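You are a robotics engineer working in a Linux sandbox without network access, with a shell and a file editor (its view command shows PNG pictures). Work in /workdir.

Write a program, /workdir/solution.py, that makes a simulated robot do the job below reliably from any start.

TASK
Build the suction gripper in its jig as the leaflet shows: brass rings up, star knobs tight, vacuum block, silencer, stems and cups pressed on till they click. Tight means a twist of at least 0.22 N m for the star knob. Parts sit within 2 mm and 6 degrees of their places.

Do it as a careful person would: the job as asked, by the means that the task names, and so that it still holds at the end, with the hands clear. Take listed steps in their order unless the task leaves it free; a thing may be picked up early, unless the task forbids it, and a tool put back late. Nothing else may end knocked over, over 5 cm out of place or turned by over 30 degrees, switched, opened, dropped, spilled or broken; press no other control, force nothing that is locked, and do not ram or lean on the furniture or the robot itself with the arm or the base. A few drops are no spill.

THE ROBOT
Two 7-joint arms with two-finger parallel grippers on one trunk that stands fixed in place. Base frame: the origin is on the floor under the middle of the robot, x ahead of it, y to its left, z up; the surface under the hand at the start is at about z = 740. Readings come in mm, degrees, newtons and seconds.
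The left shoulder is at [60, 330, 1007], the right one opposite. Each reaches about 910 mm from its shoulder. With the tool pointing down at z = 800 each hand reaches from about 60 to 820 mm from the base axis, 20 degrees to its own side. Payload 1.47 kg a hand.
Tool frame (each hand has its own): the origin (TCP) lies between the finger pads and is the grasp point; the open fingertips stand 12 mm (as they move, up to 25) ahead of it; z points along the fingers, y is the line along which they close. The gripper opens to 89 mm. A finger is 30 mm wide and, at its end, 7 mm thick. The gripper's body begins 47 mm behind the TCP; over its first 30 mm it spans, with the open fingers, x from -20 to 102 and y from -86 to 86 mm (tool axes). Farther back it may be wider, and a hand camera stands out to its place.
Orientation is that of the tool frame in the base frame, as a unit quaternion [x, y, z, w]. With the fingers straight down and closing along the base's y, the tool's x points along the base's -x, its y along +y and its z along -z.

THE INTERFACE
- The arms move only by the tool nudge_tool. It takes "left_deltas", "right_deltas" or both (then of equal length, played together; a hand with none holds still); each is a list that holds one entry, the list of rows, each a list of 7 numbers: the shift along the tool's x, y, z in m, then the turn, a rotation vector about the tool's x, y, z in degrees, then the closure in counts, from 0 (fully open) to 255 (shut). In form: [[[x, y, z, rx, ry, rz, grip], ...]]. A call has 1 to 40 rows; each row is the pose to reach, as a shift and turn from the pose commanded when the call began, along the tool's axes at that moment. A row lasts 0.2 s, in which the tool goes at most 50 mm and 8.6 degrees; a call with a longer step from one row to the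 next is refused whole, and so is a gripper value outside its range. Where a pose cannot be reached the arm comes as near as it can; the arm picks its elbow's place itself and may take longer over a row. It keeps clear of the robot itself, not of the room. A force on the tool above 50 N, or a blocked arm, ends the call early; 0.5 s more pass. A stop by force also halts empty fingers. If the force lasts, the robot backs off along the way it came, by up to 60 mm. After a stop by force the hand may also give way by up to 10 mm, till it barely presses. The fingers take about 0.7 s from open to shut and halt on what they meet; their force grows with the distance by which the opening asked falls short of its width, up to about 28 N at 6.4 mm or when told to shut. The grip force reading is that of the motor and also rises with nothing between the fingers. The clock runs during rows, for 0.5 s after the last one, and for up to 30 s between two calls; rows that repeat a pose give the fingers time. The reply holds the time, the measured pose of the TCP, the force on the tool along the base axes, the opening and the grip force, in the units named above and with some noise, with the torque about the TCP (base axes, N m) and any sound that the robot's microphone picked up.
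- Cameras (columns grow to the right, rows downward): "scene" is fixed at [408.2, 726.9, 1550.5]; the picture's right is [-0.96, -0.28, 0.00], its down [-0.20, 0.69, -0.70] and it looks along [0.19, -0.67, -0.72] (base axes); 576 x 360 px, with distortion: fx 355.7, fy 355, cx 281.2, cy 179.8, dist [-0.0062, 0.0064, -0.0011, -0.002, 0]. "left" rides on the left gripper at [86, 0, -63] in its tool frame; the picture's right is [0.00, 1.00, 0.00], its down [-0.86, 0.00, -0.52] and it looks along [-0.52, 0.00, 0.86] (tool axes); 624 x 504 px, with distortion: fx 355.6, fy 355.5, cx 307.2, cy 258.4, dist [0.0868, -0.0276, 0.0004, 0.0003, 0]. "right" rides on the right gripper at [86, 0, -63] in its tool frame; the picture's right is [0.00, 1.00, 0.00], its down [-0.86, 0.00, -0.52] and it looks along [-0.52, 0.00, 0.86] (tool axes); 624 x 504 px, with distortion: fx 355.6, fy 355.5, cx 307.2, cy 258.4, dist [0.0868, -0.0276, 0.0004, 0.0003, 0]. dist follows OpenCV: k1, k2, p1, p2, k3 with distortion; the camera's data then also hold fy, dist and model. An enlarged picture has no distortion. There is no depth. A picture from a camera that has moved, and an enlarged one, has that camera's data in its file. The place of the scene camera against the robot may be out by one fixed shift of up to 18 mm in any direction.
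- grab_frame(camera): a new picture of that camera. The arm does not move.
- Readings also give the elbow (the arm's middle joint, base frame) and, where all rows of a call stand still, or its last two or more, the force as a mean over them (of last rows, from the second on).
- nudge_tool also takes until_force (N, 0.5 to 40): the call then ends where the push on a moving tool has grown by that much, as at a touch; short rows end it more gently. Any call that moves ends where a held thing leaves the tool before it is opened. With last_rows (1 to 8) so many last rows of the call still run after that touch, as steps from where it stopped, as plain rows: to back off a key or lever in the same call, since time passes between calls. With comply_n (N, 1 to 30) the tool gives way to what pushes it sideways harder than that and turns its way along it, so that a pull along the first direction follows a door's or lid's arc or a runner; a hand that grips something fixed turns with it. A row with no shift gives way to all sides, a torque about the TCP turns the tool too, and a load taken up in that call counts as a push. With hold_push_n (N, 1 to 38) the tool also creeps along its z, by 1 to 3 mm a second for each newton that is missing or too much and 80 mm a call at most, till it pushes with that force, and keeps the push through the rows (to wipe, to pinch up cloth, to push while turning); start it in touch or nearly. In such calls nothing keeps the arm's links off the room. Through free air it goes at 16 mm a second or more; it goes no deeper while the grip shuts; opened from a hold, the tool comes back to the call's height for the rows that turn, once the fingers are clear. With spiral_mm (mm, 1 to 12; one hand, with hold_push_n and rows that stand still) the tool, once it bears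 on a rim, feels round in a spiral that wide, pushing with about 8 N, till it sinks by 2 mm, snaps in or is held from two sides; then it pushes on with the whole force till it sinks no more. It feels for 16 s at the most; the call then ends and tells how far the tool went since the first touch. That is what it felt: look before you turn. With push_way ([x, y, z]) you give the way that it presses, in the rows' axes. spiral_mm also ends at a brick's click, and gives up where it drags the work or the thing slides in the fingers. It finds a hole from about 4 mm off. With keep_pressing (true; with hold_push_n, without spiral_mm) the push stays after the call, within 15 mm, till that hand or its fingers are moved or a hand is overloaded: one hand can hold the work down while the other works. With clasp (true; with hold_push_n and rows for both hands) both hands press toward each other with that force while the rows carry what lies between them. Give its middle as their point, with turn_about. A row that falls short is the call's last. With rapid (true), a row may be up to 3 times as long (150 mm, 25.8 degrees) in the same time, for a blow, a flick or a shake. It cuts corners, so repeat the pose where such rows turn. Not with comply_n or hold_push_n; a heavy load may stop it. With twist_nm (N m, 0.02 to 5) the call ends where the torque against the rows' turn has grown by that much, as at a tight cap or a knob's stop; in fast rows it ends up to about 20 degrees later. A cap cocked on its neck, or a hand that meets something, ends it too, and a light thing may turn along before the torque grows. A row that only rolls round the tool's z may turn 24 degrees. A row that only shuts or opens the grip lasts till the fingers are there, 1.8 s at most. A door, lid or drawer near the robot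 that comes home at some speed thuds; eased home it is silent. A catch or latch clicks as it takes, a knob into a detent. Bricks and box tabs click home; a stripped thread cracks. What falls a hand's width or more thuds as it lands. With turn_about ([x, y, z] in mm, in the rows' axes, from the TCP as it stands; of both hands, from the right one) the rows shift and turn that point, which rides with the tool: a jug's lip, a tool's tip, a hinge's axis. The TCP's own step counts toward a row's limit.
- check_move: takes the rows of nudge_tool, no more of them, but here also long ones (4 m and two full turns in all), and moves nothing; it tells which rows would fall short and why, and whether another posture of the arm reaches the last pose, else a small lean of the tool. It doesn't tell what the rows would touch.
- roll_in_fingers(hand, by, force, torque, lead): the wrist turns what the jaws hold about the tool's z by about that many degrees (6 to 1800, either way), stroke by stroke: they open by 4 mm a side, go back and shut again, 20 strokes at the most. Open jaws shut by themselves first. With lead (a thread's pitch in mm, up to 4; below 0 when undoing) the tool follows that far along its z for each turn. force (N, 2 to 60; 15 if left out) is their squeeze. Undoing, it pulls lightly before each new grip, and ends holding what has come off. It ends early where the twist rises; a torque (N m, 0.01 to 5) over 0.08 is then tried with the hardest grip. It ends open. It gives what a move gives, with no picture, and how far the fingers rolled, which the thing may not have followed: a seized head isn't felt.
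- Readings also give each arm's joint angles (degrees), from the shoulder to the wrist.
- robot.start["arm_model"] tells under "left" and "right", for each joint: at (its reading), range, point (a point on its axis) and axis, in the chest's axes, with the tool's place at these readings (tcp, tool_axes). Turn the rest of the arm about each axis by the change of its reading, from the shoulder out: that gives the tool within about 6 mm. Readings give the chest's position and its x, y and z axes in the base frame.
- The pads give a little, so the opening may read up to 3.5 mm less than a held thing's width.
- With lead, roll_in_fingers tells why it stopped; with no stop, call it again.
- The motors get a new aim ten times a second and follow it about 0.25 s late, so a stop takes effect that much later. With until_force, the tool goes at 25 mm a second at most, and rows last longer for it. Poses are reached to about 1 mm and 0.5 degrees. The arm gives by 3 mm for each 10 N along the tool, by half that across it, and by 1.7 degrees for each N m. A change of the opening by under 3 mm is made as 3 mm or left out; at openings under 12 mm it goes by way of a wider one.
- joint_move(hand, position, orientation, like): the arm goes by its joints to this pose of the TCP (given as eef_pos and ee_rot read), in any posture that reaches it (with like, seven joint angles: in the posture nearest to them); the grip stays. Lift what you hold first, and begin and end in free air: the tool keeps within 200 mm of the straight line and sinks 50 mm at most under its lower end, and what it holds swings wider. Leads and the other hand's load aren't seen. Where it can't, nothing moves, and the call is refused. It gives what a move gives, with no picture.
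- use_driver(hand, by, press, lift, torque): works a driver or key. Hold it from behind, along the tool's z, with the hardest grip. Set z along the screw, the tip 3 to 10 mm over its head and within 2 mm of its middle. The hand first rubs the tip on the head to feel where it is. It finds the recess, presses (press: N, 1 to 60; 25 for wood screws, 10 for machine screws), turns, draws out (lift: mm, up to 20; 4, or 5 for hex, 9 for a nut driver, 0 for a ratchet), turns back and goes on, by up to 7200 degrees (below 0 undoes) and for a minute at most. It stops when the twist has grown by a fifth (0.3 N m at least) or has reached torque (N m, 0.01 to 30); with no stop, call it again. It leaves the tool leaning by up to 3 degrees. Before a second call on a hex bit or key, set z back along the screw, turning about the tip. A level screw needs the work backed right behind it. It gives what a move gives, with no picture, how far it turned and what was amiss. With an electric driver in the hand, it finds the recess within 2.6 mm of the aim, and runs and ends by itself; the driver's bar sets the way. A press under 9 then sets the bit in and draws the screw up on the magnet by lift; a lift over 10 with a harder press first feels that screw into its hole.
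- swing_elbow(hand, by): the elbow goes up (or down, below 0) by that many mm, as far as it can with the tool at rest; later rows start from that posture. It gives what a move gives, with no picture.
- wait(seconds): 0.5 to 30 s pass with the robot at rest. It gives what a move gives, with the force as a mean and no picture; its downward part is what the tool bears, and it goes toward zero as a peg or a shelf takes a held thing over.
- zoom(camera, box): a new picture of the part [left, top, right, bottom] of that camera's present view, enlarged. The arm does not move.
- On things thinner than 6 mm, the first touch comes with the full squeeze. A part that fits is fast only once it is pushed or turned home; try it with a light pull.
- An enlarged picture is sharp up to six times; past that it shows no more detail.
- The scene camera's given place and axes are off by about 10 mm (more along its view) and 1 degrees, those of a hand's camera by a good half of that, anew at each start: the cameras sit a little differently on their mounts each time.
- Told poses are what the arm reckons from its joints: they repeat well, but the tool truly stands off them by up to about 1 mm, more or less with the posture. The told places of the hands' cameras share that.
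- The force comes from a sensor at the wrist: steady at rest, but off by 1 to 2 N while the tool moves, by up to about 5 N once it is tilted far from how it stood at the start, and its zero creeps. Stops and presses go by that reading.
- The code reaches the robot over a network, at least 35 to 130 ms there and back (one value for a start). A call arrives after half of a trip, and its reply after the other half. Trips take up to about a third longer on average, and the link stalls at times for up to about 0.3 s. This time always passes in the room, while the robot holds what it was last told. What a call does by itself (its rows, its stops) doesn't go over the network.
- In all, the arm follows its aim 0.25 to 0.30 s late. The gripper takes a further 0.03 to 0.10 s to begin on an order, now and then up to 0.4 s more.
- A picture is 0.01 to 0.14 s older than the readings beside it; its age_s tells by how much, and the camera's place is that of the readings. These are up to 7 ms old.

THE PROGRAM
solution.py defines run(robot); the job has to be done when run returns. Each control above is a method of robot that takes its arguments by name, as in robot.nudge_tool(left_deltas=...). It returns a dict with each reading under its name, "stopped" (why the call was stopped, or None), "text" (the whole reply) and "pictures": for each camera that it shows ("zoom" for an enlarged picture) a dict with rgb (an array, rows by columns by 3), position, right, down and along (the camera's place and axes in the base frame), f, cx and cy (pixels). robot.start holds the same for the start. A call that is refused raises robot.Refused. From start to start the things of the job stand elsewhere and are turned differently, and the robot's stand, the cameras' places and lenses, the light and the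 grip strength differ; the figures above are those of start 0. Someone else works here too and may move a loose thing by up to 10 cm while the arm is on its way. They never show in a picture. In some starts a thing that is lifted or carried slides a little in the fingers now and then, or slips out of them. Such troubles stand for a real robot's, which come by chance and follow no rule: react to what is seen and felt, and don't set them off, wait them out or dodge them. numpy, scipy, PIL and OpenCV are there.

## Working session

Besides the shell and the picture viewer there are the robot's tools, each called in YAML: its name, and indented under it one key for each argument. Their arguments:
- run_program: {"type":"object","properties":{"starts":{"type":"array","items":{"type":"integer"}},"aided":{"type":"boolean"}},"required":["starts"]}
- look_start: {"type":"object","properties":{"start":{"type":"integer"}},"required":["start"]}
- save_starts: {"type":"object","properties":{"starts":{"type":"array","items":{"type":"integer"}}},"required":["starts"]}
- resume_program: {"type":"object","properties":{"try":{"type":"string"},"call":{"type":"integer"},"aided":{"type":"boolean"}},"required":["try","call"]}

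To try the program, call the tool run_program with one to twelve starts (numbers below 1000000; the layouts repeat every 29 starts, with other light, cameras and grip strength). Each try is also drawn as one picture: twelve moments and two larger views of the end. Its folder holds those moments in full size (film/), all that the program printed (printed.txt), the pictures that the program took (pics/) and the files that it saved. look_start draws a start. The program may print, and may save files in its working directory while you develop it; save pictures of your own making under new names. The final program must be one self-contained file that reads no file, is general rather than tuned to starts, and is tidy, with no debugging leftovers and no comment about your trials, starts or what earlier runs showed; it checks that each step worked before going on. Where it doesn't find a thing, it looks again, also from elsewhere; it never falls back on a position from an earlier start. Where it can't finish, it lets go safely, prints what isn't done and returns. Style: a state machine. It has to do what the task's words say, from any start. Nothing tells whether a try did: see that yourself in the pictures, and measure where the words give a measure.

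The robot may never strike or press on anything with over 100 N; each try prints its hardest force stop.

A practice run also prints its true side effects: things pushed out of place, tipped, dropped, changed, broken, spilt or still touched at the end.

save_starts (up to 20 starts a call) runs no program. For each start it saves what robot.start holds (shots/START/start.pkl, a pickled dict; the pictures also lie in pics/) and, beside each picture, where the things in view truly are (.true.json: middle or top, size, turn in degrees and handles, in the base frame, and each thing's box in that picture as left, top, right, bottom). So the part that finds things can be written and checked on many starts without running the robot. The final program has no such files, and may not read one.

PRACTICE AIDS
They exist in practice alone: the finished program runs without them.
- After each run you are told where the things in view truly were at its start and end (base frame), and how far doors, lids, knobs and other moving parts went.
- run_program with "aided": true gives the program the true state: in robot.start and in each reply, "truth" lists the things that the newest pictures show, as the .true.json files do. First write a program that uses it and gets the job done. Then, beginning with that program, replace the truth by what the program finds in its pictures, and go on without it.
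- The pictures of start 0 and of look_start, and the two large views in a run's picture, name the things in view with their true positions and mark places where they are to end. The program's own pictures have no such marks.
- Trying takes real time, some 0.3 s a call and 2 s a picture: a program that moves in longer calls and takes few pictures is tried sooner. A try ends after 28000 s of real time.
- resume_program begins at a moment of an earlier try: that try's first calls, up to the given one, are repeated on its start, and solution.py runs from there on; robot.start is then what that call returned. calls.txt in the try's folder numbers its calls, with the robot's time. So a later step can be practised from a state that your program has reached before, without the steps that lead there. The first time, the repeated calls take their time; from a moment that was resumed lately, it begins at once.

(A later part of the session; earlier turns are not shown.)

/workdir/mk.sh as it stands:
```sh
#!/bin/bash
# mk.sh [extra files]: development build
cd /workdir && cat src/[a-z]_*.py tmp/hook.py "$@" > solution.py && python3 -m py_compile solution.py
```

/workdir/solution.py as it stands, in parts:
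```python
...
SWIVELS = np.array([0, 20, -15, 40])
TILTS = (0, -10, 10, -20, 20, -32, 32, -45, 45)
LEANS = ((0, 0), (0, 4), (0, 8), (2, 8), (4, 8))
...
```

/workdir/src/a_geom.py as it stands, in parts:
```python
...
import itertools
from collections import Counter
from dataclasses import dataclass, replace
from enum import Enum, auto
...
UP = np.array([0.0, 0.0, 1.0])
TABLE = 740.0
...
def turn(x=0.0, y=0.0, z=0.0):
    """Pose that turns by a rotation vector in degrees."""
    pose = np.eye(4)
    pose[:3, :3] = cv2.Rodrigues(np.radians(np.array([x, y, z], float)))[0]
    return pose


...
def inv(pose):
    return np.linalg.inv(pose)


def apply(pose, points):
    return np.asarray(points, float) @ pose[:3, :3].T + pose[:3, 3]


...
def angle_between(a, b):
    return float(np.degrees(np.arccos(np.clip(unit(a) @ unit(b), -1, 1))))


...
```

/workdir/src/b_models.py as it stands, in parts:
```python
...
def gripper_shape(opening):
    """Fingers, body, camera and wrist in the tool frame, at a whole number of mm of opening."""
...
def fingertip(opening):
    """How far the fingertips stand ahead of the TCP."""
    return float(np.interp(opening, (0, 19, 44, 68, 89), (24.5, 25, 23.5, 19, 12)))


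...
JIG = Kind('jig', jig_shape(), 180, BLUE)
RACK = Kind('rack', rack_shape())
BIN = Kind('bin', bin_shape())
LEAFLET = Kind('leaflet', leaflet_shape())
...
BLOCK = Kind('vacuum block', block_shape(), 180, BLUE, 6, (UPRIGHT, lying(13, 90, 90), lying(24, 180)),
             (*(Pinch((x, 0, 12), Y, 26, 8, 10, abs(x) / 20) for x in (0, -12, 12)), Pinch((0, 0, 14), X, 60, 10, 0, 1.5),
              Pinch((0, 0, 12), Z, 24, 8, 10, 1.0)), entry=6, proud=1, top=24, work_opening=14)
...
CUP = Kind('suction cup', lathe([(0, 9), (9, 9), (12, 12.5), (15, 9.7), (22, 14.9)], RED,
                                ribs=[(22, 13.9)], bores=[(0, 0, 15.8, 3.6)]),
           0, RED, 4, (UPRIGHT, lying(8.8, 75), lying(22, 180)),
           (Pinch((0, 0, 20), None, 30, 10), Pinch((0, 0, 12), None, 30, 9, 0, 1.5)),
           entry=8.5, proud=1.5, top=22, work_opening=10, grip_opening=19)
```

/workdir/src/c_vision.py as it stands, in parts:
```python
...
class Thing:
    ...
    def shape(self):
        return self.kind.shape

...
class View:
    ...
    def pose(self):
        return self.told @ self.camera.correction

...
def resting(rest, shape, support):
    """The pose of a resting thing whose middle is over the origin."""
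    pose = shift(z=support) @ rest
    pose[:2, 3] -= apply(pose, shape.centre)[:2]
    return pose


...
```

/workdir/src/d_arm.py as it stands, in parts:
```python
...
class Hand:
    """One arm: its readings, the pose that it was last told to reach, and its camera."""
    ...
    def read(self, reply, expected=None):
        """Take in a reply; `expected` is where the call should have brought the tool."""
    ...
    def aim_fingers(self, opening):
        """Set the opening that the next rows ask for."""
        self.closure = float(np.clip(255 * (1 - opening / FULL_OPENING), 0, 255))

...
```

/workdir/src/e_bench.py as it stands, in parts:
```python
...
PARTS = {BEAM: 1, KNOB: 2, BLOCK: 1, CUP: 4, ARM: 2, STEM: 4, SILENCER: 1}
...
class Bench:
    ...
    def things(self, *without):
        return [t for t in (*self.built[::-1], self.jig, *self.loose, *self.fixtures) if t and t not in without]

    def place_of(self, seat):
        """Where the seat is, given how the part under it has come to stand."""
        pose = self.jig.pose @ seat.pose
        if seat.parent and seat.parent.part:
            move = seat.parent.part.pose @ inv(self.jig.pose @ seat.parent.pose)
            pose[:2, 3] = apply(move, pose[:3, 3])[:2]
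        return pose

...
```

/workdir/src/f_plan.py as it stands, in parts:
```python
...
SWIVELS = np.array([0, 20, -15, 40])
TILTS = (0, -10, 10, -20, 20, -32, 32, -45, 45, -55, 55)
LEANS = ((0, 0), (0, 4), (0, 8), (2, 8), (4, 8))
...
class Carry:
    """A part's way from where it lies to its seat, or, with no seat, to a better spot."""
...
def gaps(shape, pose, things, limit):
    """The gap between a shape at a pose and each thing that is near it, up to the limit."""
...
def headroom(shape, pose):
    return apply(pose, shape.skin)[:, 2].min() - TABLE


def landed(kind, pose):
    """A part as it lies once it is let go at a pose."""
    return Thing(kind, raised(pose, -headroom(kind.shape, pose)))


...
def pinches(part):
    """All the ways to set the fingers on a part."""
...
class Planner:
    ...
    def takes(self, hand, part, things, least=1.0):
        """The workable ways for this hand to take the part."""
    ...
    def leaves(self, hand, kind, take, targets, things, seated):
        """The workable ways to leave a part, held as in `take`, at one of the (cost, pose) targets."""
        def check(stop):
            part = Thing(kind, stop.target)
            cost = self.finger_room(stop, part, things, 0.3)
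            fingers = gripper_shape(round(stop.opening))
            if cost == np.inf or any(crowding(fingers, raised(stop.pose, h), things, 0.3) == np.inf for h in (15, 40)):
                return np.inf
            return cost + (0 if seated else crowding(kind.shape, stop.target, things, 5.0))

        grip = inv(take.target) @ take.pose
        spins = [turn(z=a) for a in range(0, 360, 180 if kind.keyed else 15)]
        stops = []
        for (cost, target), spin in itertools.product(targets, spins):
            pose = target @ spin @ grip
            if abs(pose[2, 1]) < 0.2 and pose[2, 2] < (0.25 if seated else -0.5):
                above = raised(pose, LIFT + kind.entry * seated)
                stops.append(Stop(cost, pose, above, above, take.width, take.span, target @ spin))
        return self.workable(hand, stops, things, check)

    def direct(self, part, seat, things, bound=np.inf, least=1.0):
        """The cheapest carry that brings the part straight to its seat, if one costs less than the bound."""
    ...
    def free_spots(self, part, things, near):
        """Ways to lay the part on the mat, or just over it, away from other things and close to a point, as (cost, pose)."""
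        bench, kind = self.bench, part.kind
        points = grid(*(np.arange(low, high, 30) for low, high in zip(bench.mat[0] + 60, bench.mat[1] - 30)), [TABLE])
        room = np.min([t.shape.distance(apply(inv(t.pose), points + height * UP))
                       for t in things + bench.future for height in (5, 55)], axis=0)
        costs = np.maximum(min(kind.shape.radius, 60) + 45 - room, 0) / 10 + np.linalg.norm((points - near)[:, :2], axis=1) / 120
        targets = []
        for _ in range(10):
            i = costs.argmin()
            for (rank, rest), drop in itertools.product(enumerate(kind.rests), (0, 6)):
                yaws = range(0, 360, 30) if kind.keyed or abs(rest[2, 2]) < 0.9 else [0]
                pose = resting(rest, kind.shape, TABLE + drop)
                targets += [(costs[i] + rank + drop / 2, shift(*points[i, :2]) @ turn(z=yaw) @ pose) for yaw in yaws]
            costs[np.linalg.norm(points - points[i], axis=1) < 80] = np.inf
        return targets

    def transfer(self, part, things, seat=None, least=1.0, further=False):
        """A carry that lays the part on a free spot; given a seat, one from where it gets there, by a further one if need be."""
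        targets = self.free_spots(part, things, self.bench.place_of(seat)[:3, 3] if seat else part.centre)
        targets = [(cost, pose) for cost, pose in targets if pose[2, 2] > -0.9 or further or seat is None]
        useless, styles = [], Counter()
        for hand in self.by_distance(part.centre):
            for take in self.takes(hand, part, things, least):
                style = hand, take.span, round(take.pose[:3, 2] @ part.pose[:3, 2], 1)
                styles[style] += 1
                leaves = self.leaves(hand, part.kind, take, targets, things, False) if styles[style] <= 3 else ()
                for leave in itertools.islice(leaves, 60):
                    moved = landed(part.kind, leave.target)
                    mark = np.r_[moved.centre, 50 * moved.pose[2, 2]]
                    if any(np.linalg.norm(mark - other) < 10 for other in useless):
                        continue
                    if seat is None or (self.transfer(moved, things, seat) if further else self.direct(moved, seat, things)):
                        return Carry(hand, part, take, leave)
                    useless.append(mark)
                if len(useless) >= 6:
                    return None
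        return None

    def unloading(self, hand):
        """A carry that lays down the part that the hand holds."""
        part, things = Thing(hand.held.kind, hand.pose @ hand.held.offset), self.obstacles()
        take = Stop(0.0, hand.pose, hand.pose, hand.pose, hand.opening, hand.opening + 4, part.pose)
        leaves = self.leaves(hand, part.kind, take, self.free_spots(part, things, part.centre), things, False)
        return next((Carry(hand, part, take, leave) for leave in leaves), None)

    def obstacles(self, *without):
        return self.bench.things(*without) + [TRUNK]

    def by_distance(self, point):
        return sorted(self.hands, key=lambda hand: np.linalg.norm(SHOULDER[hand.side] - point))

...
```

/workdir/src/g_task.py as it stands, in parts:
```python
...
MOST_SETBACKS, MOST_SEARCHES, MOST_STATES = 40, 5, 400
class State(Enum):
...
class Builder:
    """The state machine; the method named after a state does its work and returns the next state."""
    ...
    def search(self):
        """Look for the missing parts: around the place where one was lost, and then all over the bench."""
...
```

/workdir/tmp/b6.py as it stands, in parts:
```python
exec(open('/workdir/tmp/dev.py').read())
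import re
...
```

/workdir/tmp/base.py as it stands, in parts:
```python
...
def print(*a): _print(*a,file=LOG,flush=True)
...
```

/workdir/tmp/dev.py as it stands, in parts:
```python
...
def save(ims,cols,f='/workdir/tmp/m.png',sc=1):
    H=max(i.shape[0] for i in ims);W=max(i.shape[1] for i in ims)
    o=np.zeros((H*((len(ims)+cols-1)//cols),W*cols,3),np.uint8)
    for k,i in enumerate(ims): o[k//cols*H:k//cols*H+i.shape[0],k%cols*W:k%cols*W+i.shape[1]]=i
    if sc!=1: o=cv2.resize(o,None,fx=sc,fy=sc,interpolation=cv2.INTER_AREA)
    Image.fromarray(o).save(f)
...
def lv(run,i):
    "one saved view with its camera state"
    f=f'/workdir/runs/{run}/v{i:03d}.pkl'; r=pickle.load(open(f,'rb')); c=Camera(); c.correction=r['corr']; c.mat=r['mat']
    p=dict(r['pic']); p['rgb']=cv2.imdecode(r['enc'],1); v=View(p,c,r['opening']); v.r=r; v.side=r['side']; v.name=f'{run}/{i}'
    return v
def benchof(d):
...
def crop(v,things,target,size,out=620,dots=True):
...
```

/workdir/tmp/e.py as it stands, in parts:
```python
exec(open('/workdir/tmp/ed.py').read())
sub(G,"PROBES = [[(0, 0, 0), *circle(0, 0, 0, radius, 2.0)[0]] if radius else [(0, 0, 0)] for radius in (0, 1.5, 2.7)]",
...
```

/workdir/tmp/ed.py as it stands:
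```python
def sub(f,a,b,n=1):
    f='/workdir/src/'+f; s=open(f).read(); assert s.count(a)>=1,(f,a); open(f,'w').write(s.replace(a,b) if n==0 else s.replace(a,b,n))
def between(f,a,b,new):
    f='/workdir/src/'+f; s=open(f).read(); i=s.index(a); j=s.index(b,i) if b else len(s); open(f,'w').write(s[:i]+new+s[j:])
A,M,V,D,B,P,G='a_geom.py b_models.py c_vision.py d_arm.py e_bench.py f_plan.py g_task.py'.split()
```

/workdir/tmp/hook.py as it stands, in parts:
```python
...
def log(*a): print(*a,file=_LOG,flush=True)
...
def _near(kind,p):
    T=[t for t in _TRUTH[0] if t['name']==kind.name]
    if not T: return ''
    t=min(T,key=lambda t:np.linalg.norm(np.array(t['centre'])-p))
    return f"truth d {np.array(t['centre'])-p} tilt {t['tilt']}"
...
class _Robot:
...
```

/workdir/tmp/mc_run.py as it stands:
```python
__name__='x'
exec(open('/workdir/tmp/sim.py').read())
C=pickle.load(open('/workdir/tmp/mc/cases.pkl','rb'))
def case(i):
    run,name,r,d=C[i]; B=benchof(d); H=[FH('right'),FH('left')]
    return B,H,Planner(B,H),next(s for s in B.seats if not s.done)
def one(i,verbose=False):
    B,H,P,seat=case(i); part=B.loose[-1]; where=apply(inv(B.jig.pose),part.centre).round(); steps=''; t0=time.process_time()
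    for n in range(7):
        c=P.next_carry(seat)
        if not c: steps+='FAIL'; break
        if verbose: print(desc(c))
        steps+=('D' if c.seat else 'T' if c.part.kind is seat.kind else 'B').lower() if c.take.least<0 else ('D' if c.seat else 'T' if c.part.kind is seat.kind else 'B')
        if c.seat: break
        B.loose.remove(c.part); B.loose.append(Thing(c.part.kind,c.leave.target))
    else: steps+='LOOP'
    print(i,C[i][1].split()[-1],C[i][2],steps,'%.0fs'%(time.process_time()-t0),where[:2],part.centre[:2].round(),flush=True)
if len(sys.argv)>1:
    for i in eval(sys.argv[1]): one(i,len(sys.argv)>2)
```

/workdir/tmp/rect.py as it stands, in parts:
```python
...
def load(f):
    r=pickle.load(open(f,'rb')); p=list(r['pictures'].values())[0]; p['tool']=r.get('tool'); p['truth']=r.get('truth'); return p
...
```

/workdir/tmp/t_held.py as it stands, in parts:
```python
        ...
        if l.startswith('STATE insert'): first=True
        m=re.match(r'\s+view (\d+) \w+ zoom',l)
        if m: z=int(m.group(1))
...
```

```bash
cd /workdir; cat tmp/mc/a?.txt | awk '$5+0>12 || /FAIL|LOOP|Error/'; cat tmp/mc/a?.txt | wc -l
```

```text
4 knob 3 TD 36s [-54. 188.] [516. 188.]
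7 block 2 BFAIL 295s [-138.  -41.] [331. -91.]
9 cup 1 FAIL 3s [-76. -75.] [494. -24.]
10 cup 2 FAIL 450s [ 141. -262.] [ 612. -311.]
112 block 2 BtD 139s [   0. -320.] [ 570. -319.]
114 cup 1 FAIL 1s [ 211. -333.] [ 731. -334.]
115 cup 2 FAIL 411s [-174. -135.] [ 395. -136.]
28
```

```bash
cd /workdir && pkill -f mc_run.py; cat > tmp/b3.py <<'E'
import sys; I=eval(sys.argv[1]); sys.argv=sys.argv[:1]
exec(open('/workdir/tmp/mc_run.py').read())
for i in I:
    B,H,P,seat=case(i); part=B.loose[-1]; things=P.obstacles(part)
    print(i,C[i][1],C[i][2],'pinches',len(list(pinches(part))),'near',[(t.kind.name,round(g)) for t in things for g in gaps(part.shape,part.pose,[t],60) if g<60])
    targets=P.free_spots(part,things,B.place_of(seat)[:3,3])
    for h in P.by_distance(part.centre)[:1]:
        t0=time.time(); T=list(P.takes(h,part,things)); key=lambda t:(int(t.span),int(round(angle_between((inv(part.pose)@t.pose)[:3,2],-UP))))
        print('  ',h.side,len(T),'%.1fs'%(time.time()-t0),sorted(Counter(map(key,T)).items()))
        seen=Counter()
        for t in T:
            seen[key(t)]+=1
            if seen[key(t)]>1: continue
            t0=time.time(); L=list(itertools.islice(P.leaves(h,part.kind,t,[x for x in targets if x[1][2,2]>-.9],things,False),8))
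            print('      ',key(t),'%.1fs'%(time.time()-t0),[float(round(l.target[2,2],1)) for l in L])
E
python3 tmp/b3.py '[10,7]'
```

```text
10 suction cup 2 pinches 744 near [('rack', 60)]
   right 603 15.2s [((30, 125), 10), ((30, 135), 35), ((30, 148), 68), ((30, 160), 135), ((30, 170), 235), ((30, 180), 120)]
       (30, 180) 0.0s []
       (30, 170) 0.0s []
       (30, 160) 0.0s []
       (30, 148) 0.0s []
       (30, 135) 0.0s []
       (30, 125) 0.0s []
7 vacuum block 2 pinches 320 near [('cross arm', 44), ('jig', 54), ('suction cup', 19)]
   right 209 6.9s [((26, 125), 5), ((26, 135), 18), ((26, 148), 34), ((26, 160), 56), ((26, 170), 60), ((26, 180), 30), ((60, 170), 2), ((60, 180), 4)]
       (26, 180) 0.0s []
       (26, 170) 0.0s []
       (26, 160) 0.0s []
       (26, 148) 0.0s []
       (26, 135) 0.0s []
       (60, 180) 0.0s []
       (26, 125) 0.0s []
       (60, 170) 0.0s []
```

```bash
cd /workdir && cat > tmp/b3.py <<'E'
import sys; I=eval(sys.argv[1]); sys.argv=sys.argv[:1]
exec(open('/workdir/tmp/mc_run.py').read())
for i in I:
    B,H,P,seat=case(i); part=B.loose[-1]; things=P.obstacles(part); B.loose=[part]; things=P.obstacles(part); kind=part.kind
    part.pose[:2,3]=(400,-350)
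    print(i,C[i][1],C[i][2])
    for s in pinches(part):
        a=angle_between((inv(part.pose)@s.pose)[:3,2],-UP)
        if a>140 or (kind is BLOCK and s.span!=60) or (kind is not BLOCK and abs(s.pose[1,1])<.99) or s.pose[1,1]<0: continue
        grip=inv(part.pose)@s.pose; out=[]
        for sp in range(0,360,180 if kind.keyed else 15):
            p=resting(kind.rests[1],kind.shape,TABLE)@turn(z=sp)@grip
            if abs(p[2,1])<.2 and p[2,2]<-.5: out.append(round(headroom(gripper_shape(round(s.width)),p),1))
        print('  ',round(a),'cost %.1f'%s.cost,'tip',apply(grip,fingertip(s.width)*Z).round(),'head',round(headroom(gripper_shape(round(s.width)),s.pose),1),'self',round(next(gaps(gripper_shape(round(s.span+12)),s.pose,[part],7)),1),'leave head',*out)
E
python3 tmp/b3.py '[10,7]'
```

```text
10 suction cup 2
   135 cost 5.1 tip [ 2.  6. 10.] head 1.5 self 7.0 leave head
   135 cost 4.5 tip [ 4. 14. 10.] head 1.5 self 6.9 leave head
   135 cost 5.1 tip [-2. -6. 10.] head 1.5 self 7.0 leave head
   135 cost 4.5 tip [ -4. -14.  10.] head 1.5 self 6.8 leave head
   125 cost 5.0 tip [ 4. 15.  8.] head -14.6 self 7.0 leave head -15.5
   125 cost 5.0 tip [ -4. -15.   8.] head 1.5 self 7.0 leave head -19.9
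7 vacuum block 2
   135 cost 5.1 tip [-0.  6. 12.] head 1.5 self 6.0 leave head -4.0
   135 cost 4.5 tip [-0. 15. 12.] head 1.5 self 6.0 leave head -12.5
   135 cost 5.1 tip [-0. -6. 12.] head 1.5 self 6.0 leave head -4.0
   135 cost 4.5 tip [ -0. -15.  12.] head 1.5 self 6.0 leave head -12.5
   125 cost 5.0 tip [-0. 16. 10.] head -17.0 self 6.0 leave head -11.1
   125 cost 5.0 tip [ -0. -16.  10.] head 1.5 self 6.0 leave head -11.1
```

```bash
cd /workdir && cat > tmp/e1.py <<'E'
exec(open('/workdir/tmp/ed.py').read())
between(P,"        useless, styles = [], Counter()","    def unloading(",'''        misses = 0
        for hand in self.by_distance(part.centre):
            for take in self.takes(hand, part, things, least):
                while leave := next(self.leaves(hand, part.kind, take, targets, things, False), None):
                    moved = landed(part.kind, leave.target)
                    if seat is None or (self.transfer(moved, things, seat) if further else self.direct(moved, seat, things)):
                        return Carry(hand, part, take, leave)
                    misses += 1
                    if misses == 6:
                        return None
                    targets = [(cost, pose) for cost, pose in targets if abs(pose[2, 2] - moved.pose[2, 2]) > 0.1
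                               or np.hypot(*(apply(pose, part.shape.centre) - moved.centre)[:2]) > 10]
        return None

''')
sub(A,"from collections import Counter\n","")
sub(P,", -45, 45, -55, 55)",", -45, 45)")
sub(P,"(0.25 if seated else -0.5)","(0.25 if seated else -0.45)")
sub(P,"enumerate(kind.rests), (0, 6))","enumerate(kind.rests), (0, 6, 12))")
E
python3 tmp/e1.py; python3 --version; (OMP_NUM_THREADS=1 timeout 500 python3 tmp/mc_run.py '[7,10,14]' v & OMP_NUM_THREADS=1 timeout 500 python3 tmp/mc_run.py '[112,115,119,124,126]' v; wait) | cut -c1-170
```

```text
Python 3.13.15
vacuum block r at [ 570. -319.] tilt 0 w 26/38 sw 0 cost 0.2 -> SPOT [422. 162.] tilt 0 hd -0 op 38 sw 0 cost 3.8
vacuum block l at [422. 162.] tilt 32 w 60/72 sw 0 cost 4.0 -> SPOT [578. 232.] tilt 58 hd -120 op 72 sw 0 cost 8.8
vacuum block r at [572. 222.] tilt 20 w 60/72 sw -15 cost 3.1 -> seat [569.   1.] tilt 70 hd 0 op 72 sw 0 cost 0.6
112 block 2 TTD 38s [   0. -320.] [ 570. -319.]
vacuum block r at [331. -91.] tilt 0 w 26/38 sw 0 cost 0.1 -> SPOT [322. -38.] tilt 0 hd -0 op 38 sw 0 cost 3.2
vacuum block r at [322. -38.] tilt 32 w 60/72 sw 0 cost 4.0 -> SPOT [316. -28.] tilt 58 hd -60 op 72 sw -15 cost 8.4
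vacuum block r at [322. -38.] tilt 10 w 60/72 sw 0 cost 2.8 -> seat [469. -50.] tilt 80 hd -0 op 72 sw 40 cost 1.5
7 block 2 TTD 65s [-138.  -41.] [331. -91.]
suction cup  r at [ 395. -136.] tilt 45 w 30/42 sw 0 cost 5.1 -> SPOT [417.  51.] tilt 60 hd -60 op 42 sw 0 cost 7.7
suction cup  l at [422.  42.] tilt 10 w 30/42 sw -15 cost 0.8 -> seat [499.  84.] tilt 65 hd 0 op 42 sw 0 cost 0.1
115 cup 2 TD 56s [-174. -135.] [ 395. -136.]
suction cup  r at [ 612. -311.] tilt 45 w 30/42 sw 0 cost 5.1 -> SPOT [327. -29.] tilt 60 hd -60 op 42 sw -15 cost 8.0
suction cup  r at [332. -38.] tilt 0 w 30/42 sw 0 cost 0.0 -> seat [400.  36.] tilt 75 hd -45 op 42 sw 0 cost 0.0
10 cup 2 TD 44s [ 141. -262.] [ 612. -311.]
silencer     r at [ 432. -305.] tilt 32 w 16/28 sw 0 cost 2.7 -> SPOT [422. -22.] tilt 58 hd -60 op 28 sw 0 cost 7.4
silencer     r at [432. -38.] tilt 0 w 16/28 sw 0 cost 0.3 -> seat [571. -50.] tilt 90 hd -15 op 28 sw 20 cost 0.2
14 silencer 1 TD 73s [-139. -255.] [ 432. -305.]
silencer     r at [ 453. -212.] tilt 32 w 16/28 sw 0 cost 2.7 -> SPOT [312. -22.] tilt 58 hd -60 op 28 sw -15 cost 7.4
silencer     l at [322. -38.] tilt 0 w 16/28 sw 0 cost 0.3 -> seat [470. -50.] tilt 90 hd 15 op 28 sw 0 cost 0.1
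119 silencer 1 TD 102s [ -17. -161.] [ 453. -212.]
star knob    l at [667.  23.] tilt 0 w 38/50 sw 0 cost 5.5 -> SPOT [632. 202.] tilt 0 hd 120 op 50 sw 0 cost 7.0
star knob    l at [632. 202.] tilt 32 w 38/50 sw 0 cost 2.0 -> SPOT [632. 213.] tilt 58 hd -90 op 50 sw 0 cost 2.0
star knob    l at [632. 202.] tilt 0 w 38/50 sw 0 cost 0.0 -> seat [621.  84.] tilt 90 hd -90 op 50 sw 0 cost 0.0
124 knob 3 tTD 95s [46. 23.] [667.  23.]
vacuum block l at [465.  27.] tilt 32 w 24/36 sw 40 cost 3.5 -> SPOT [ 330. -118.] tilt 32 hd -90 op 36 sw 0 cost 5.5
vacuum block r at [ 342. -118.] tilt 10 w 60/72 sw 0 cost 2.8 -> seat [ 520. -101.] tilt 80 hd 0 op 72 sw 40 cost 1.5
126 block 1 TD 6s [-55. 129.] [465.  27.]
```

```bash
cd /workdir && cat tmp/exp.py; sed -n 1,40p tmp/exp2.py; sed -n '196,206p' runs/029_start24/calls.txt | cut -c1-100
```

```text
def mean(h): return [l for l in h.text.split('\n') if 'left_mean' in l or 'left_wrist_torque' in l]
def setup(robot):
    Hand.view_of=lambda s,p:None
    robot.start['pictures']={'left':0,'right':0}
    h=Hand(_Robot(robot),'left'); h.aim_fingers(10); log('tool z',h.pose[:3,2].round(3).tolist(),'y',h.pose[:3,1].round(2).tolist())
    top=h.aim.copy(); top[:3,3]=(688.2,15.6,879.6)
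    return h,top
def ramp(h,top,n,b=23):
    brace=np.array([-b/62.5,0])
    h.glide(raised(top,5),80); u=h.force
    h.glide(raised(top,-5),10,until_force=3)
    h.clicked=False; steps=[]; back=0.5*unit((SHOULDER['left']-h.pose[:3,3])[:2]); loads=[]
    for _ in range(n):
        load=h.force-u; excess=load[:2]+brace*max(load[2]+2-12,0)
        steps.append([*np.clip(0.2*excess,-1.5,1.5)+back*(load[2]>1),-1.8])
        h.follow([shift(*steps[-1])@h.aim]*3); loads.append((h.force-u)[2])
    log('RAMP',np.mean(steps[-5:],0).round(2).tolist(),'load',h.force-u,'at',h.pose[:3,3],'toolz',h.pose[:3,2].round(3).tolist())
    return u,steps
def show(h):
    h.robot.grab_frame(camera='left'); log('TRUTH',[(t['name'][-4:],t['centre'],t['tilt']) for t in _TRUTH[0] if t['centre'][2]>770 and t['centre'][1]<120])
def unload(h,top,steps):
    if not h.stopped: h.follow([shift(*-w)@h.aim for w in np.cumsum(steps[::-1],axis=0)])
    h.step(z=8,speed=30); h.glide(raised(top,20),40)
def run(robot):
    h,top=setup(robot)
    top=pointing((689.6,15.6,879.6),-UP,h.pose[:3,0])
    h.glide(raised(top,5),80); u=h.force
    h.glide(raised(top,-5),10,until_force=3)
    rd=Hand.read
    def read(s,r,e=None): rd(s,r,e); log('   toolz',s.pose[:3,2].round(3).tolist(),mean(s))
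    Hand.read=read
    h.bear_down(u,42,14,np.array([-23/62.5,0])); h.step(z=8,speed=30); h.glide(raised(top,25)); show(h)
196 634.5 s nudge_tool
197 636.0 s nudge_tool
198 637.3 s nudge_tool
199 638.9 s nudge_tool
200 643.4 s joint_move
201 643.5 s grab_frame
202 643.6 s zoom
203 645.6 s zoom
204 663.1 s joint_move
205 664.3 s nudge_tool
206 664.4 s grab_frame
```

```bash
cd /workdir && cat > tmp/res.py <<'E'

# ---- resume helper
_KINDS={k.name:k for k in (JIG,RACK,BIN,LEAFLET,*PARTS)}
def restore(robot,f):
    d=_pk.load(open(f,'rb')); keep=Hand.view_of; Hand.view_of=lambda s,p:None
    robot.start['pictures']={'left':0,'right':0}; b=Builder(_Robot(robot)); Hand.view_of=keep; B=b.bench; B.mat=d['bench']['mat']
    for n,p,q in d['bench']['things']:
        t=Thing(_KINDS[n],p.copy(),q)
        if t.kind is JIG: B.jig=t
        elif t.kind in PARTS: B.loose.append(t)
        else: B.fixtures.append(t)
    for s,(p,fa,dn) in zip(B.seats,d['bench']['seats']):
        s.part=None if p is None else Thing(s.kind,p.copy()); s.fastened,s.done=fa,dn
    for h in b.hands:
        h.camera.correction,h.camera.mat,h.bias,h.parked=d['cams'][h.side]; h.read(robot.start); h.aim_fingers(h.opening)
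    return b
def go_on(b,state,until):
    for _ in range(MOST_STATES):
        if state is State.FINISH or (state is State.CHOOSE and until(b)): break
        try: state=getattr(b,state.name.lower())()
        except (Setback,b.robot.Refused) as t: b.trouble=t; state=State.RECOVER
def put(b,part,rest):
    "sabotage: lay the part in the given rest"
    P=b.planner; things=P.obstacles(part); up=part.kind.rests[rest][2,2]
    targets=[t for t in P.free_spots(part,things,part.centre) if abs(t[1][2,2]-up)<.05]
    for h in P.by_distance(part.centre):
        for take in P.takes(h,part,things):
            leave=next(P.leaves(h,part.kind,take,targets,things,False),None)
            if leave:
                b.carry=Carry(h,part,take,leave); go_on(b,State.PICK,lambda b:True)
                b.lost_at=b.bench.loose.pop().centre; go_on(b,State.SEARCH,lambda b:True)
                t=b.bench.loose[-1]; log('PUT',t.kind.name,'wanted %.2f got %.2f q %.2f'%(up,t.pose[2,2],t.quality),_near(t.kind,t.centre)); return t
    log('NO PUT')
E
cat > tmp/x1.py <<'E'
def run(robot):
    b=restore(robot,'/workdir/runs/029_start24/s0199_search.pkl'); b.lost_at=np.array([741.,-264,760])
    go_on(b,State.SEARCH,lambda b:b.bench.seats[5].done)
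E
./mk.sh tmp/res.py tmp/x1.py
```

```text
(no output)
```

resume_program:
  try: "029_start24"
  call: 199
  aided: true

```text
start 24: the program ran to its end; ended at 770 s after 76 calls; force stops 0; side effects: none; picture: runs/030_start24/film.png
truly, at the start (base frame, mm): main beam middle [419.0, 104.0, 769.0], turned -86.0 degrees; cross arm middle [727.0, 6.0, 746.0], turned -1.0 degrees; cross arm middle [522.0, 216.0, 746.0], turned -171.0 degrees; cup stem middle [603.0, -242.0, 749.0], turned 127.0 degrees; suction cup middle [735.0, -121.0, 751.0], turned -160.0 degrees; cup stem middle [543.0, -380.0, 749.0], turned -122.0 degrees; suction cup middle [630.0, -446.0, 751.0], turned -36.0 degrees; star knob middle [662.0, 180.0, 751.0], turned -180.0 degrees; cup stem middle [452.0, -295.0, 749.0], turned -160.0 degrees; suction cup middle [721.0, -448.0, 751.0], turned 145.0 degrees; cup stem middle [410.0, -163.0, 749.0], turned -173.0 degrees; suction cup middle [548.0, -536.0, 751.0], turned -53.0 degrees; star knob middle [562.0, 389.0, 751.0], turned 47.0 degrees; vacuum block middle [740.0, -264.0, 752.0], turned 107.0 degrees; silencer middle [724.0, -212.0, 748.0], turned 178.0 degrees
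truly, at the end (base frame, mm): main beam middle [620.0, -50.0, 783.0], turned -90.0 degrees; cross arm middle [621.0, 35.0, 796.0], turned -90.0 degrees; cross arm middle [620.0, -135.0, 796.0], turned 91.0 degrees; cup stem middle [603.0, -242.0, 749.0], turned 127.0 degrees; suction cup middle [752.0, -128.0, 751.0], turned -160.0 degrees; cup stem middle [543.0, -380.0, 749.0], turned -122.0 degrees; suction cup middle [630.0, -446.0, 751.0], turned -36.0 degrees; star knob middle [620.0, -135.0, 813.0], turned -108.0 degrees; cup stem middle [452.0, -295.0, 749.0], turned -160.0 degrees; suction cup middle [721.0, -448.0, 751.0], turned 145.0 degrees; cup stem middle [410.0, -163.0, 749.0], turned -173.0 degrees; suction cup middle [548.0, -536.0, 751.0], turned -53.0 degrees; star knob middle [620.0, 35.0, 813.0], turned 9.0 degrees; vacuum block middle [620.0, -50.0, 802.0], turned 91.0 degrees; silencer middle [724.0, -212.0, 748.0], turned 178.0 degrees; gripper leaflet middle [905.0, -94.0, 873.0], turned -84.0 degrees
```

```bash
cd /workdir; grep -E '^STATE (pick|recover)|FOUND|SETBACK|CONFIRM|HELD|SINK|BEAR|MISFIT|PUT' runs/030_start24/log.txt | sed -e 's/ real=.*rss=[0-9]*//' -e 's/  */ /g' | cut -c1-170
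```

```text
 CONFIRM suction cup q 0.69 moved 0.6 | suction cup q 0.69 moved 0.5 
 FOUND {} knob:0.00 knob:0.00 arm:0.00 arm:0.00 beam:0.00 jig:0.89 cup:0.78 cup:0.69 cup:0.73 stem:0.79 stem:0.71 stem:0.69 stem:0.68 ncer:0.70 cup:0.69 lock:0.99 rack:1.
STATE pick t=643.5 call 4 vacuum block r at [ 734. -258. 752.] q 0.99 tilt 32 w 60/66 sw 0 cost 5.7 least 1.0 -> SPOT [440. 52. 765.] tilt 58 op 72 sw 0 cost 8.6
 CONFIRM vacuum block q 0.99 moved 1.0 
STATE pick t=694.4 call 19 vacuum block l at [452. 52. 753.] q 0.00 tilt 10 w 60/72 sw 0 cost 2.8 least 1.0 -> seat [620. -50. 791.] tilt 80 op 72 sw 0 cost 0.7
 CONFIRM vacuum block q 0.98 moved 5.3 truth d [ 0.1 -1. 0. ] tilt 90
 HELD vacuum block shift [-0. 0.1 -0.5] turn [ 0.3 -1.3 -0. ] q 0.99 truth d [-0.3 -0.7 -0.3] tilt 0
 SINK vacuum block False [ 0.7 -0.6]
 HELD vacuum block shift [0. 0. 0.] turn [-0. -0. -0.] q 0.99 truth d [-0.4 -0.2 -0.2] tilt 1
 SINK vacuum block False [-0.1 -0.7]
 SINK vacuum block False [ 0.7 -0.4]
 SINK vacuum block False [ 0.5 -0.1]
 SINK vacuum block True h 0.6 [ 0.4 -0.9]
 MISFIT vacuum block [0.3 1. 0. 1. ]
 BEAR limit 42.0 peak 17 calls 10 clicked True
 MISFIT vacuum block [ 0.1 -0. 0. 1.2]
```

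```bash
cd /workdir && grep -E '^STATE pick' runs/029_start26/log.txt | awk '{print $5,$9,$10}' | tr '\n' ';'; cat > tmp/x1.py <<'E'
def run(robot):
    b=restore(robot,'/workdir/runs/029_start26/s0CALL_choose.pkl')
    cups=[t for t in b.bench.loose if t.kind is CUP]
    put(b,cups[0],1); put(b,cups[1],1)
    t=put(b,cups[2],1)
    if t: put(b,t,2)
    go_on(b,State.CHOOSE,lambda b:False)
E
c=$(grep -E '^STATE pick.*suction cup' runs/029_start26/log.txt | head -1 | awk '{print $5}'); echo $c; sed -i "s/CALL/$c/" tmp/x1.py; grep -c REFUSED runs/029_start26/log.txt; grep "^STATE choose.* call $c " runs/029_start26/log.txt | cut -c1-60; grep -E "^4[6-9][0-9] " runs/029_start26/calls.txt | awk -v c=$c '$1>c-4&&$1<c+2'; ./mk.sh tmp/res.py tmp/x1.py
```

```text
42 main beam;62 cross arm;86 cross arm;107 star knob;142 star knob;177 vacuum block;220 silencer r;261 cup stem;304 cup stem;347 cup stem;386 cup stem;401 cup stem;442 suction cup;487 suction cup;533 suction cup;574 suction cup;442
1
STATE choose t=990.6 call 442 real=1554 cpu=109 rss=377 
```

```bash
cd /workdir && grep -E "^4(3[89]|4[0-3]) " runs/029_start26/calls.txt
```

```text
438 989.5 s nudge_tool
439 990.6 s nudge_tool
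440 990.8 s grab_frame
441 990.9 s zoom
442 994.7 s joint_move
443 997.1 s nudge_tool
```

resume_program:
  try: "029_start26"
  call: 441
  aided: true

```text
start 26: the program ran to its end; ended at 2122 s after 478 calls; force stops 0; side effects: none; picture: runs/031_start26/film.png
truly, at the start (base frame, mm): main beam middle [438.0, 126.0, 769.0], turned -121.0 degrees; cross arm middle [669.0, 117.0, 746.0], turned -139.0 degrees; cross arm middle [693.0, 279.0, 746.0], turned -136.0 degrees; cup stem middle [708.0, -35.0, 749.0], turned -51.0 degrees; suction cup middle [371.0, -295.0, 751.0], turned -144.0 degrees; cup stem middle [703.0, -213.0, 749.0], turned 177.0 degrees; suction cup middle [426.0, -364.0, 751.0], turned 158.0 degrees; star knob middle [566.0, 181.0, 751.0], turned -10.0 degrees; cup stem middle [589.0, -282.0, 749.0], turned -28.0 degrees; suction cup middle [529.0, -330.0, 751.0], turned 22.0 degrees; cup stem middle [571.0, -396.0, 749.0], turned -63.0 degrees; suction cup middle [396.0, -73.0, 751.0], turned 33.0 degrees; star knob middle [511.0, 282.0, 751.0], turned 170.0 degrees; vacuum block middle [734.0, -301.0, 752.0], turned -120.0 degrees; silencer middle [715.0, -481.0, 748.0], turned 8.0 degrees
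truly, at the end (base frame, mm): main beam middle [570.0, -50.0, 783.0], turned -91.0 degrees; cross arm middle [569.0, -135.0, 796.0], turned -90.0 degrees; cross arm middle [571.0, 35.0, 796.0], turned 90.0 degrees; cup stem middle [499.0, -134.0, 815.0], turned 119.0 degrees; suction cup middle [501.0, 36.0, 842.0], turned -19.0 degrees; cup stem middle [639.0, -135.0, 815.0], turned -90.0 degrees; suction cup middle [499.0, -134.0, 842.0], turned -19.0 degrees; star knob middle [569.0, -135.0, 813.0], turned -48.0 degrees; cup stem middle [501.0, 36.0, 815.0], turned 129.0 degrees; suction cup middle [639.0, -135.0, 842.0], turned 23.0 degrees; cup stem middle [641.0, 35.0, 815.0], turned -74.0 degrees; suction cup middle [641.0, 35.0, 842.0], turned 59.0 degrees; star knob middle [571.0, 35.0, 813.0], turned 130.0 degrees; vacuum block middle [570.0, -50.0, 802.0], turned 90.0 degrees; silencer middle [570.0, -50.0, 823.0], turned 165.0 degrees; gripper leaflet middle [907.0, 38.0, 873.0], turned -85.0 degrees
```

```bash
cd /workdir; cat > sh.sh <<'E'
#!/bin/bash
grep -E "${2:-^STATE (pick|recover|search)|SETBACK|CONFIRM|HELD|SINK|BEAR|MISFIT|PUT|CRASH}" /workdir/runs/$1/log.txt | sed -e 's/ real=.*rss=[0-9]*//' -e 's/  */ /g' -e 's/suction //g' -e 's/ sw [-0-9]*//g' -e 's/ least 1.0//' | cut -c1-${W:-150}
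E
chmod +x sh.sh; ./sh.sh 031_start26 | head -90
```

```text
STATE pick t=996.4 call 0 cup r at [ 427. -365. 751.] q 0.79 tilt 20 w 30/42 cost 1.3 -> SPOT [ 418. -377. 755.] tilt 55 op 42 cost 4.2
 CONFIRM cup q 0.90 moved 0.6 truth d [-0.5 0.3 -0.1] tilt 0 | cup q 0.90 moved 0.7 truth d [-0. 1.1 -0.1] tilt 0 | cup q 0.74 moved 1.2 truth d [ 0.2
STATE search t=1029.3 call 15 
 CONFIRM cup q 0.78 moved 0.7 truth d [-0.7 1. -0.1] tilt 0 | cup q 0.77 moved 0.4 truth d [-0.2 0.5 -0.1] tilt 0
PUT cup wanted 0.26 got 0.26 q 0.83 truth d [-1. 0.4 0.4] tilt 74
STATE pick t=1035.8 call 19 cup r at [397. -74. 751.] q 0.75 tilt 20 w 30/42 cost 1.3 -> SPOT [398. -77. 755.] tilt 55 op 42 cost 4.1
 CONFIRM cup q 0.92 moved 0.4 truth d [-0.5 0.7 -0.1] tilt 0
STATE search t=1073.8 call 34 
 CONFIRM 
PUT cup wanted 0.26 got 0.26 q 0.89 truth d [-1. 0.7 0.4] tilt 74
STATE pick t=1079.6 call 38 cup r at [ 372. -296. 751.] q 0.78 tilt 20 w 30/42 cost 1.3 -> SPOT [ 393. -289. 755.] tilt 55 op 42 cost 4.4
 CONFIRM cup q 0.91 moved 1.1 truth d [ 0.4 0.9 -0.3] tilt 0 | cup q 0.75 moved 0.8 truth d [-0.2 0.4 0.3] tilt 74
STATE search t=1113.5 call 52 
 CONFIRM cup q 0.71 moved 0.4 truth d [-0.3 0.2 -0.1] tilt 0 | cup q 0.78 moved 1.0 truth d [-1. -0.2 0.3] tilt 74
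PUT cup wanted 0.26 got 0.26 q 0.85 truth d [-0.2 0.2 0.4] tilt 74
STATE pick t=1119.7 call 56 cup r at [ 398. -279. 752.] q 0.85 tilt 45 w 30/42 cost 4.2 -> SPOT [ 393. -278. 774.] tilt 60 op 42 cost 8.2
 CONFIRM cup q 0.95 moved 0.7 truth d [-0.5 0.1 0.1] tilt 74 | cup q 0.95 moved 1.0 truth d [0.7 0.2 0.1] tilt 74
STATE search t=1150.6 call 73 
 CONFIRM cup q 0.72 moved 0.2 truth d [-0.6 0.1 -0.1] tilt 0 | cup q 0.80 moved 0.9 truth d [-1.2 -0.4 0.1] tilt 74
PUT cup wanted -1.00 got -1.00 q 1.00 truth d [ 1.4 -5.4 13. ] tilt 179
STATE pick t=1156.9 call 77 cup r at [ 530. -330. 751.] q 0.72 tilt 0 w 30/42 cost 0.0 -> seat [ 640. -136. 832.] tilt 0 op 42 cost 0.0
 CONFIRM cup q 0.90 moved 1.9 truth d [ 0.9 1.2 -0.2] tilt 0
 HELD cup shift [-0.5 0.3 -0.5] turn [-0.1 -0.1 -0.1] q 0.65 truth d [-110.1 -193.9 -121.2] tilt 0
 SINK cup True h -0.1 [-0.1 -0.2]
 MISFIT cup [0.2 1.5 0. 0. ]
 BEAR limit 42.0 peak 29 calls 16 clicked True
 MISFIT cup [0.1 0. 0. 0. ]
STATE pick t=1218.5 call 121 cup r at [393. -69. 752.] q 0.89 tilt 0 w 30/42 cost 0.0 -> seat [640. 34. 832.] tilt 75 op 42 cost 0.0
 CONFIRM cup q 0.86 moved 0.4 truth d [-0.9 1. 0.2] tilt 74
 HELD cup shift [-0.3 0.1 -0.8] turn [-0.1 0.9 0.3] q 0.52 truth d [-248.2 -102.3 -120.4] tilt 74
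 SINK cup True h 0.1 [0.6 0.4]
 MISFIT cup [0.3 1.5 0. 0. ]
 BEAR limit 42.0 peak 27 calls 16 clicked True
 MISFIT cup [0.2 0. 0. 0. ]
STATE pick t=1289.5 call 169 cup r at [ 424. -369. 752.] q 0.80 tilt 0 w 30/42 cost 0.1 -> seat [ 500. -136. 832.] tilt 75 op 42 cost 0.0
 CONFIRM cup q 0.89 moved 1.5 truth d [-0.2 0.8 0. ] tilt 74 | cup q 0.97 moved 1.9 truth d [ 3.1 -4.5 13. ] tilt 179
 HELD cup shift [-0. 0.1 -0.7] turn [-0.1 0.9 0.3] q 0.52 truth d [-108.1 68. -120.1] tilt 74
 SINK cup True h 0.3 [0.1 0.1]
 MISFIT cup [0.5 1.5 0. 0. ]
 BEAR limit 42.0 peak 18 calls 8 clicked True
 MISFIT cup [0.4 0. 0. 0. ]
STATE pick t=1353.9 call 208 cup r at [ 391. -273. 751.] q 0.97 tilt 0 w 30/42 cost 1.7 -> SPOT [423. -8. 762.] tilt 0 op 42 cost 2.7
 CONFIRM cup q 0.97 moved 1.5 truth d [ 2.3 -5.8 13. ] tilt 179
STATE pick t=1412.3 call 222 cup r at [423. -8. 751.] q 0.00 tilt 45 w 30/42 cost 5.1 -> SPOT [418. 1. 761.] tilt 60 op 42 cost 7.7
 CONFIRM cup q 0.98 moved 1.3 truth d [-1. 0.6 -0.2] tilt 180
STATE pick t=1466.5 call 237 cup r at [423. -8. 752.] q 0.00 tilt 20 w 30/42 cost 1.6 -> seat [500. 34. 832.] tilt 55 op 42 cost 0.0
 CONFIRM cup GONE q 0.00 moved 0.0 truth d [ 28.2 -26. -0.9] tilt 180
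STATE search t=1475.8 call 242 
 CONFIRM 
STATE pick t=1477.8 call 246 cup r at [452. -34. 751.] q 1.00 tilt 0 w 30/42 cost 1.5 -> SPOT [423. -8. 762.] tilt 0 op 42 cost 2.7
 CONFIRM cup q 0.99 moved 0.2 truth d [-0.5 0.4 -0. ] tilt 180
STATE pick t=1528.0 call 259 cup r at [423. -8. 751.] q 0.00 tilt 45 w 30/42 cost 5.1 -> SPOT [418. 1. 761.] tilt 60 op 42 cost 7.7
 CONFIRM cup q 0.99 moved 0.7 truth d [-0.5 1.2 -0.2] tilt 180
STATE pick t=1582.2 call 274 cup r at [423. -8. 752.] q 0.00 tilt 20 w 30/42 cost 1.6 -> seat [500. 34. 832.] tilt 55 op 42 cost 0.0
 CONFIRM cup GONE q 0.00 moved 0.0 truth d [ 25.2 -23. -0.8] tilt 180
STATE search t=1591.5 call 279 
 CONFIRM 
STATE pick t=1593.5 call 283 cup r at [448. -31. 751.] q 1.00 tilt 0 w 30/42 cost 1.5 -> SPOT [423. -8. 762.] tilt 0 op 42 cost 2.7
 CONFIRM cup q 0.97 moved 1.4 truth d [1.2 0.4 0. ] tilt 180
STATE pick t=1644.6 call 296 cup r at [423. -8. 751.] q 0.00 tilt 45 w 30/42 cost 5.1 -> SPOT [418. 1. 761.] tilt 60 op 42 cost 7.7
 CONFIRM cup q 0.99 moved 1.3 truth d [-0.1 0.8 -0.1] tilt 180
STATE pick t=1698.9 call 311 cup r at [423. -8. 752.] q 0.00 tilt 20 w 30/42 cost 1.6 -> seat [500. 34. 832.] tilt 55 op 42 cost 0.0
 CONFIRM cup GONE q 0.00 moved 0.0 truth d [ 19.2 -30. -0.8] tilt 180
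STATE search t=1708.3 call 316 
 CONFIRM 
STATE pick t=1710.3 call 320 cup r at [442. -39. 751.] q 1.00 tilt 0 w 30/42 cost 1.5 -> SPOT [423. -8. 762.] tilt 0 op 42 cost 2.7
 CONFIRM cup q 0.98 moved 1.7 truth d [1.2 1.1 0. ] tilt 180
STATE pick t=1761.0 call 333 cup r at [423. -8. 751.] q 0.00 tilt 45 w 30/42 cost 5.1 -> SPOT [418. 1. 761.] tilt 60 op 42 cost 7.7
 CONFIRM cup q 0.99 moved 1.5 truth d [-0.3 0.6 -0.1] tilt 180
STATE pick t=1815.1 call 348 cup r at [423. -8. 752.] q 0.00 tilt 20 w 30/42 cost 1.6 -> seat [500. 34. 832.] tilt 55 op 42 cost 0.0
 CONFIRM cup GONE q 0.00 moved 0.0 truth d [ 18.2 -29. -0.8] tilt 180
STATE search t=1824.2 call 353 
 CONFIRM 
STATE pick t=1826.2 call 357 cup r at [441. -38. 751.] q 0.99 tilt 0 w 30/42 cost 1.5 -> SPOT [423. -8. 762.] tilt 0 op 42 cost 2.7
 CONFIRM cup q 0.96 moved 1.6 truth d [ 1.2 1.2 -0. ] tilt 180
STATE pick t=1877.2 call 370 cup r at [423. -8. 751.] q 0.00 tilt 45 w 30/42 cost 5.1 -> SPOT [418. 1. 761.] tilt 60 op 42 cost 7.7
 CONFIRM cup q 0.99 moved 2.5 truth d [-1.4 0.9 -0.2] tilt 180
STATE pick t=1931.1 call 385 cup r at [423. -8. 752.] q 0.00 tilt 20 w 30/42 cost 1.6 -> seat [500. 34. 832.] tilt 55 op 42 cost 0.0
 CONFIRM cup GONE q 0.00 moved 0.0 truth d [ 23.2 -26. -0.8] tilt 180
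STATE search t=1940.3 call 390 
 CONFIRM 
STATE pick t=1942.5 call 394 cup r at [447. -34. 751.] q 1.00 tilt 0 w 30/42 cost 1.5 -> SPOT [423. -8. 762.] tilt 0 op 42 cost 2.7
 CONFIRM cup q 0.97 moved 1.6 truth d [ 0.5 0.3 -0. ] tilt 180
STATE pick t=1993.0 call 407 cup r at [423. -8. 751.] q 0.00 tilt 45 w 30/42 cost 5.1 -> SPOT [418. 1. 761.] tilt 60 op 42 cost 7.7
 CONFIRM cup q 0.98 moved 1.6 truth d [-0.5 0.7 -0.1] tilt 180
STATE pick t=2047.1 call 422 cup r at [423. -8. 752.] q 0.00 tilt 20 w 30/42 cost 1.6 -> seat [500. 34. 832.] tilt 55 op 42 cost 0.0
 CONFIRM cup q 0.98 moved 10.7 truth d [-0.1 0.8 0.1] tilt 74
STATE pick t=2056.4 call 427 cup r at [433. -5. 752.] q 0.98 tilt 20 w 30/42 cost 1.1 -> seat [500. 34. 832.] tilt 55 op 42 cost 0.0
 CONFIRM cup q 0.99 moved 0.2 truth d [0.1 1. 0.1] tilt 74
 HELD cup shift [ 0.8 0.1 -1.4] turn [-0.1 -3.8 0.2] q 0.61 truth d [ 1.7 -0.2 -0.7] tilt 1
```

```bash
cd /workdir && grep -B4 'PUT suction cup wanted -1' runs/031_start26/log.txt | grep view; cat > tmp/b5.py <<'E'
exec(open('/workdir/tmp/dev.py').read())
import re
L=open('/workdir/runs/031_start26/log.txt').read(); i=L.index('STATE pick t=1353.9'); n=int(re.search(r'view (\d+)',L[i:]).group(1))
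v=lv('031_start26',n); B=benchof(v.r['bench']); 
save([crop(v,B.things(),np.array([391,-273,751.]),150,out=500,dots=False),crop(v,B.things(),np.array([391,-273,751.]),80,out=500)],2)
E
python3 tmp/b5.py
```

```text
      view 18 right zoom
      view 19 right zoom
```

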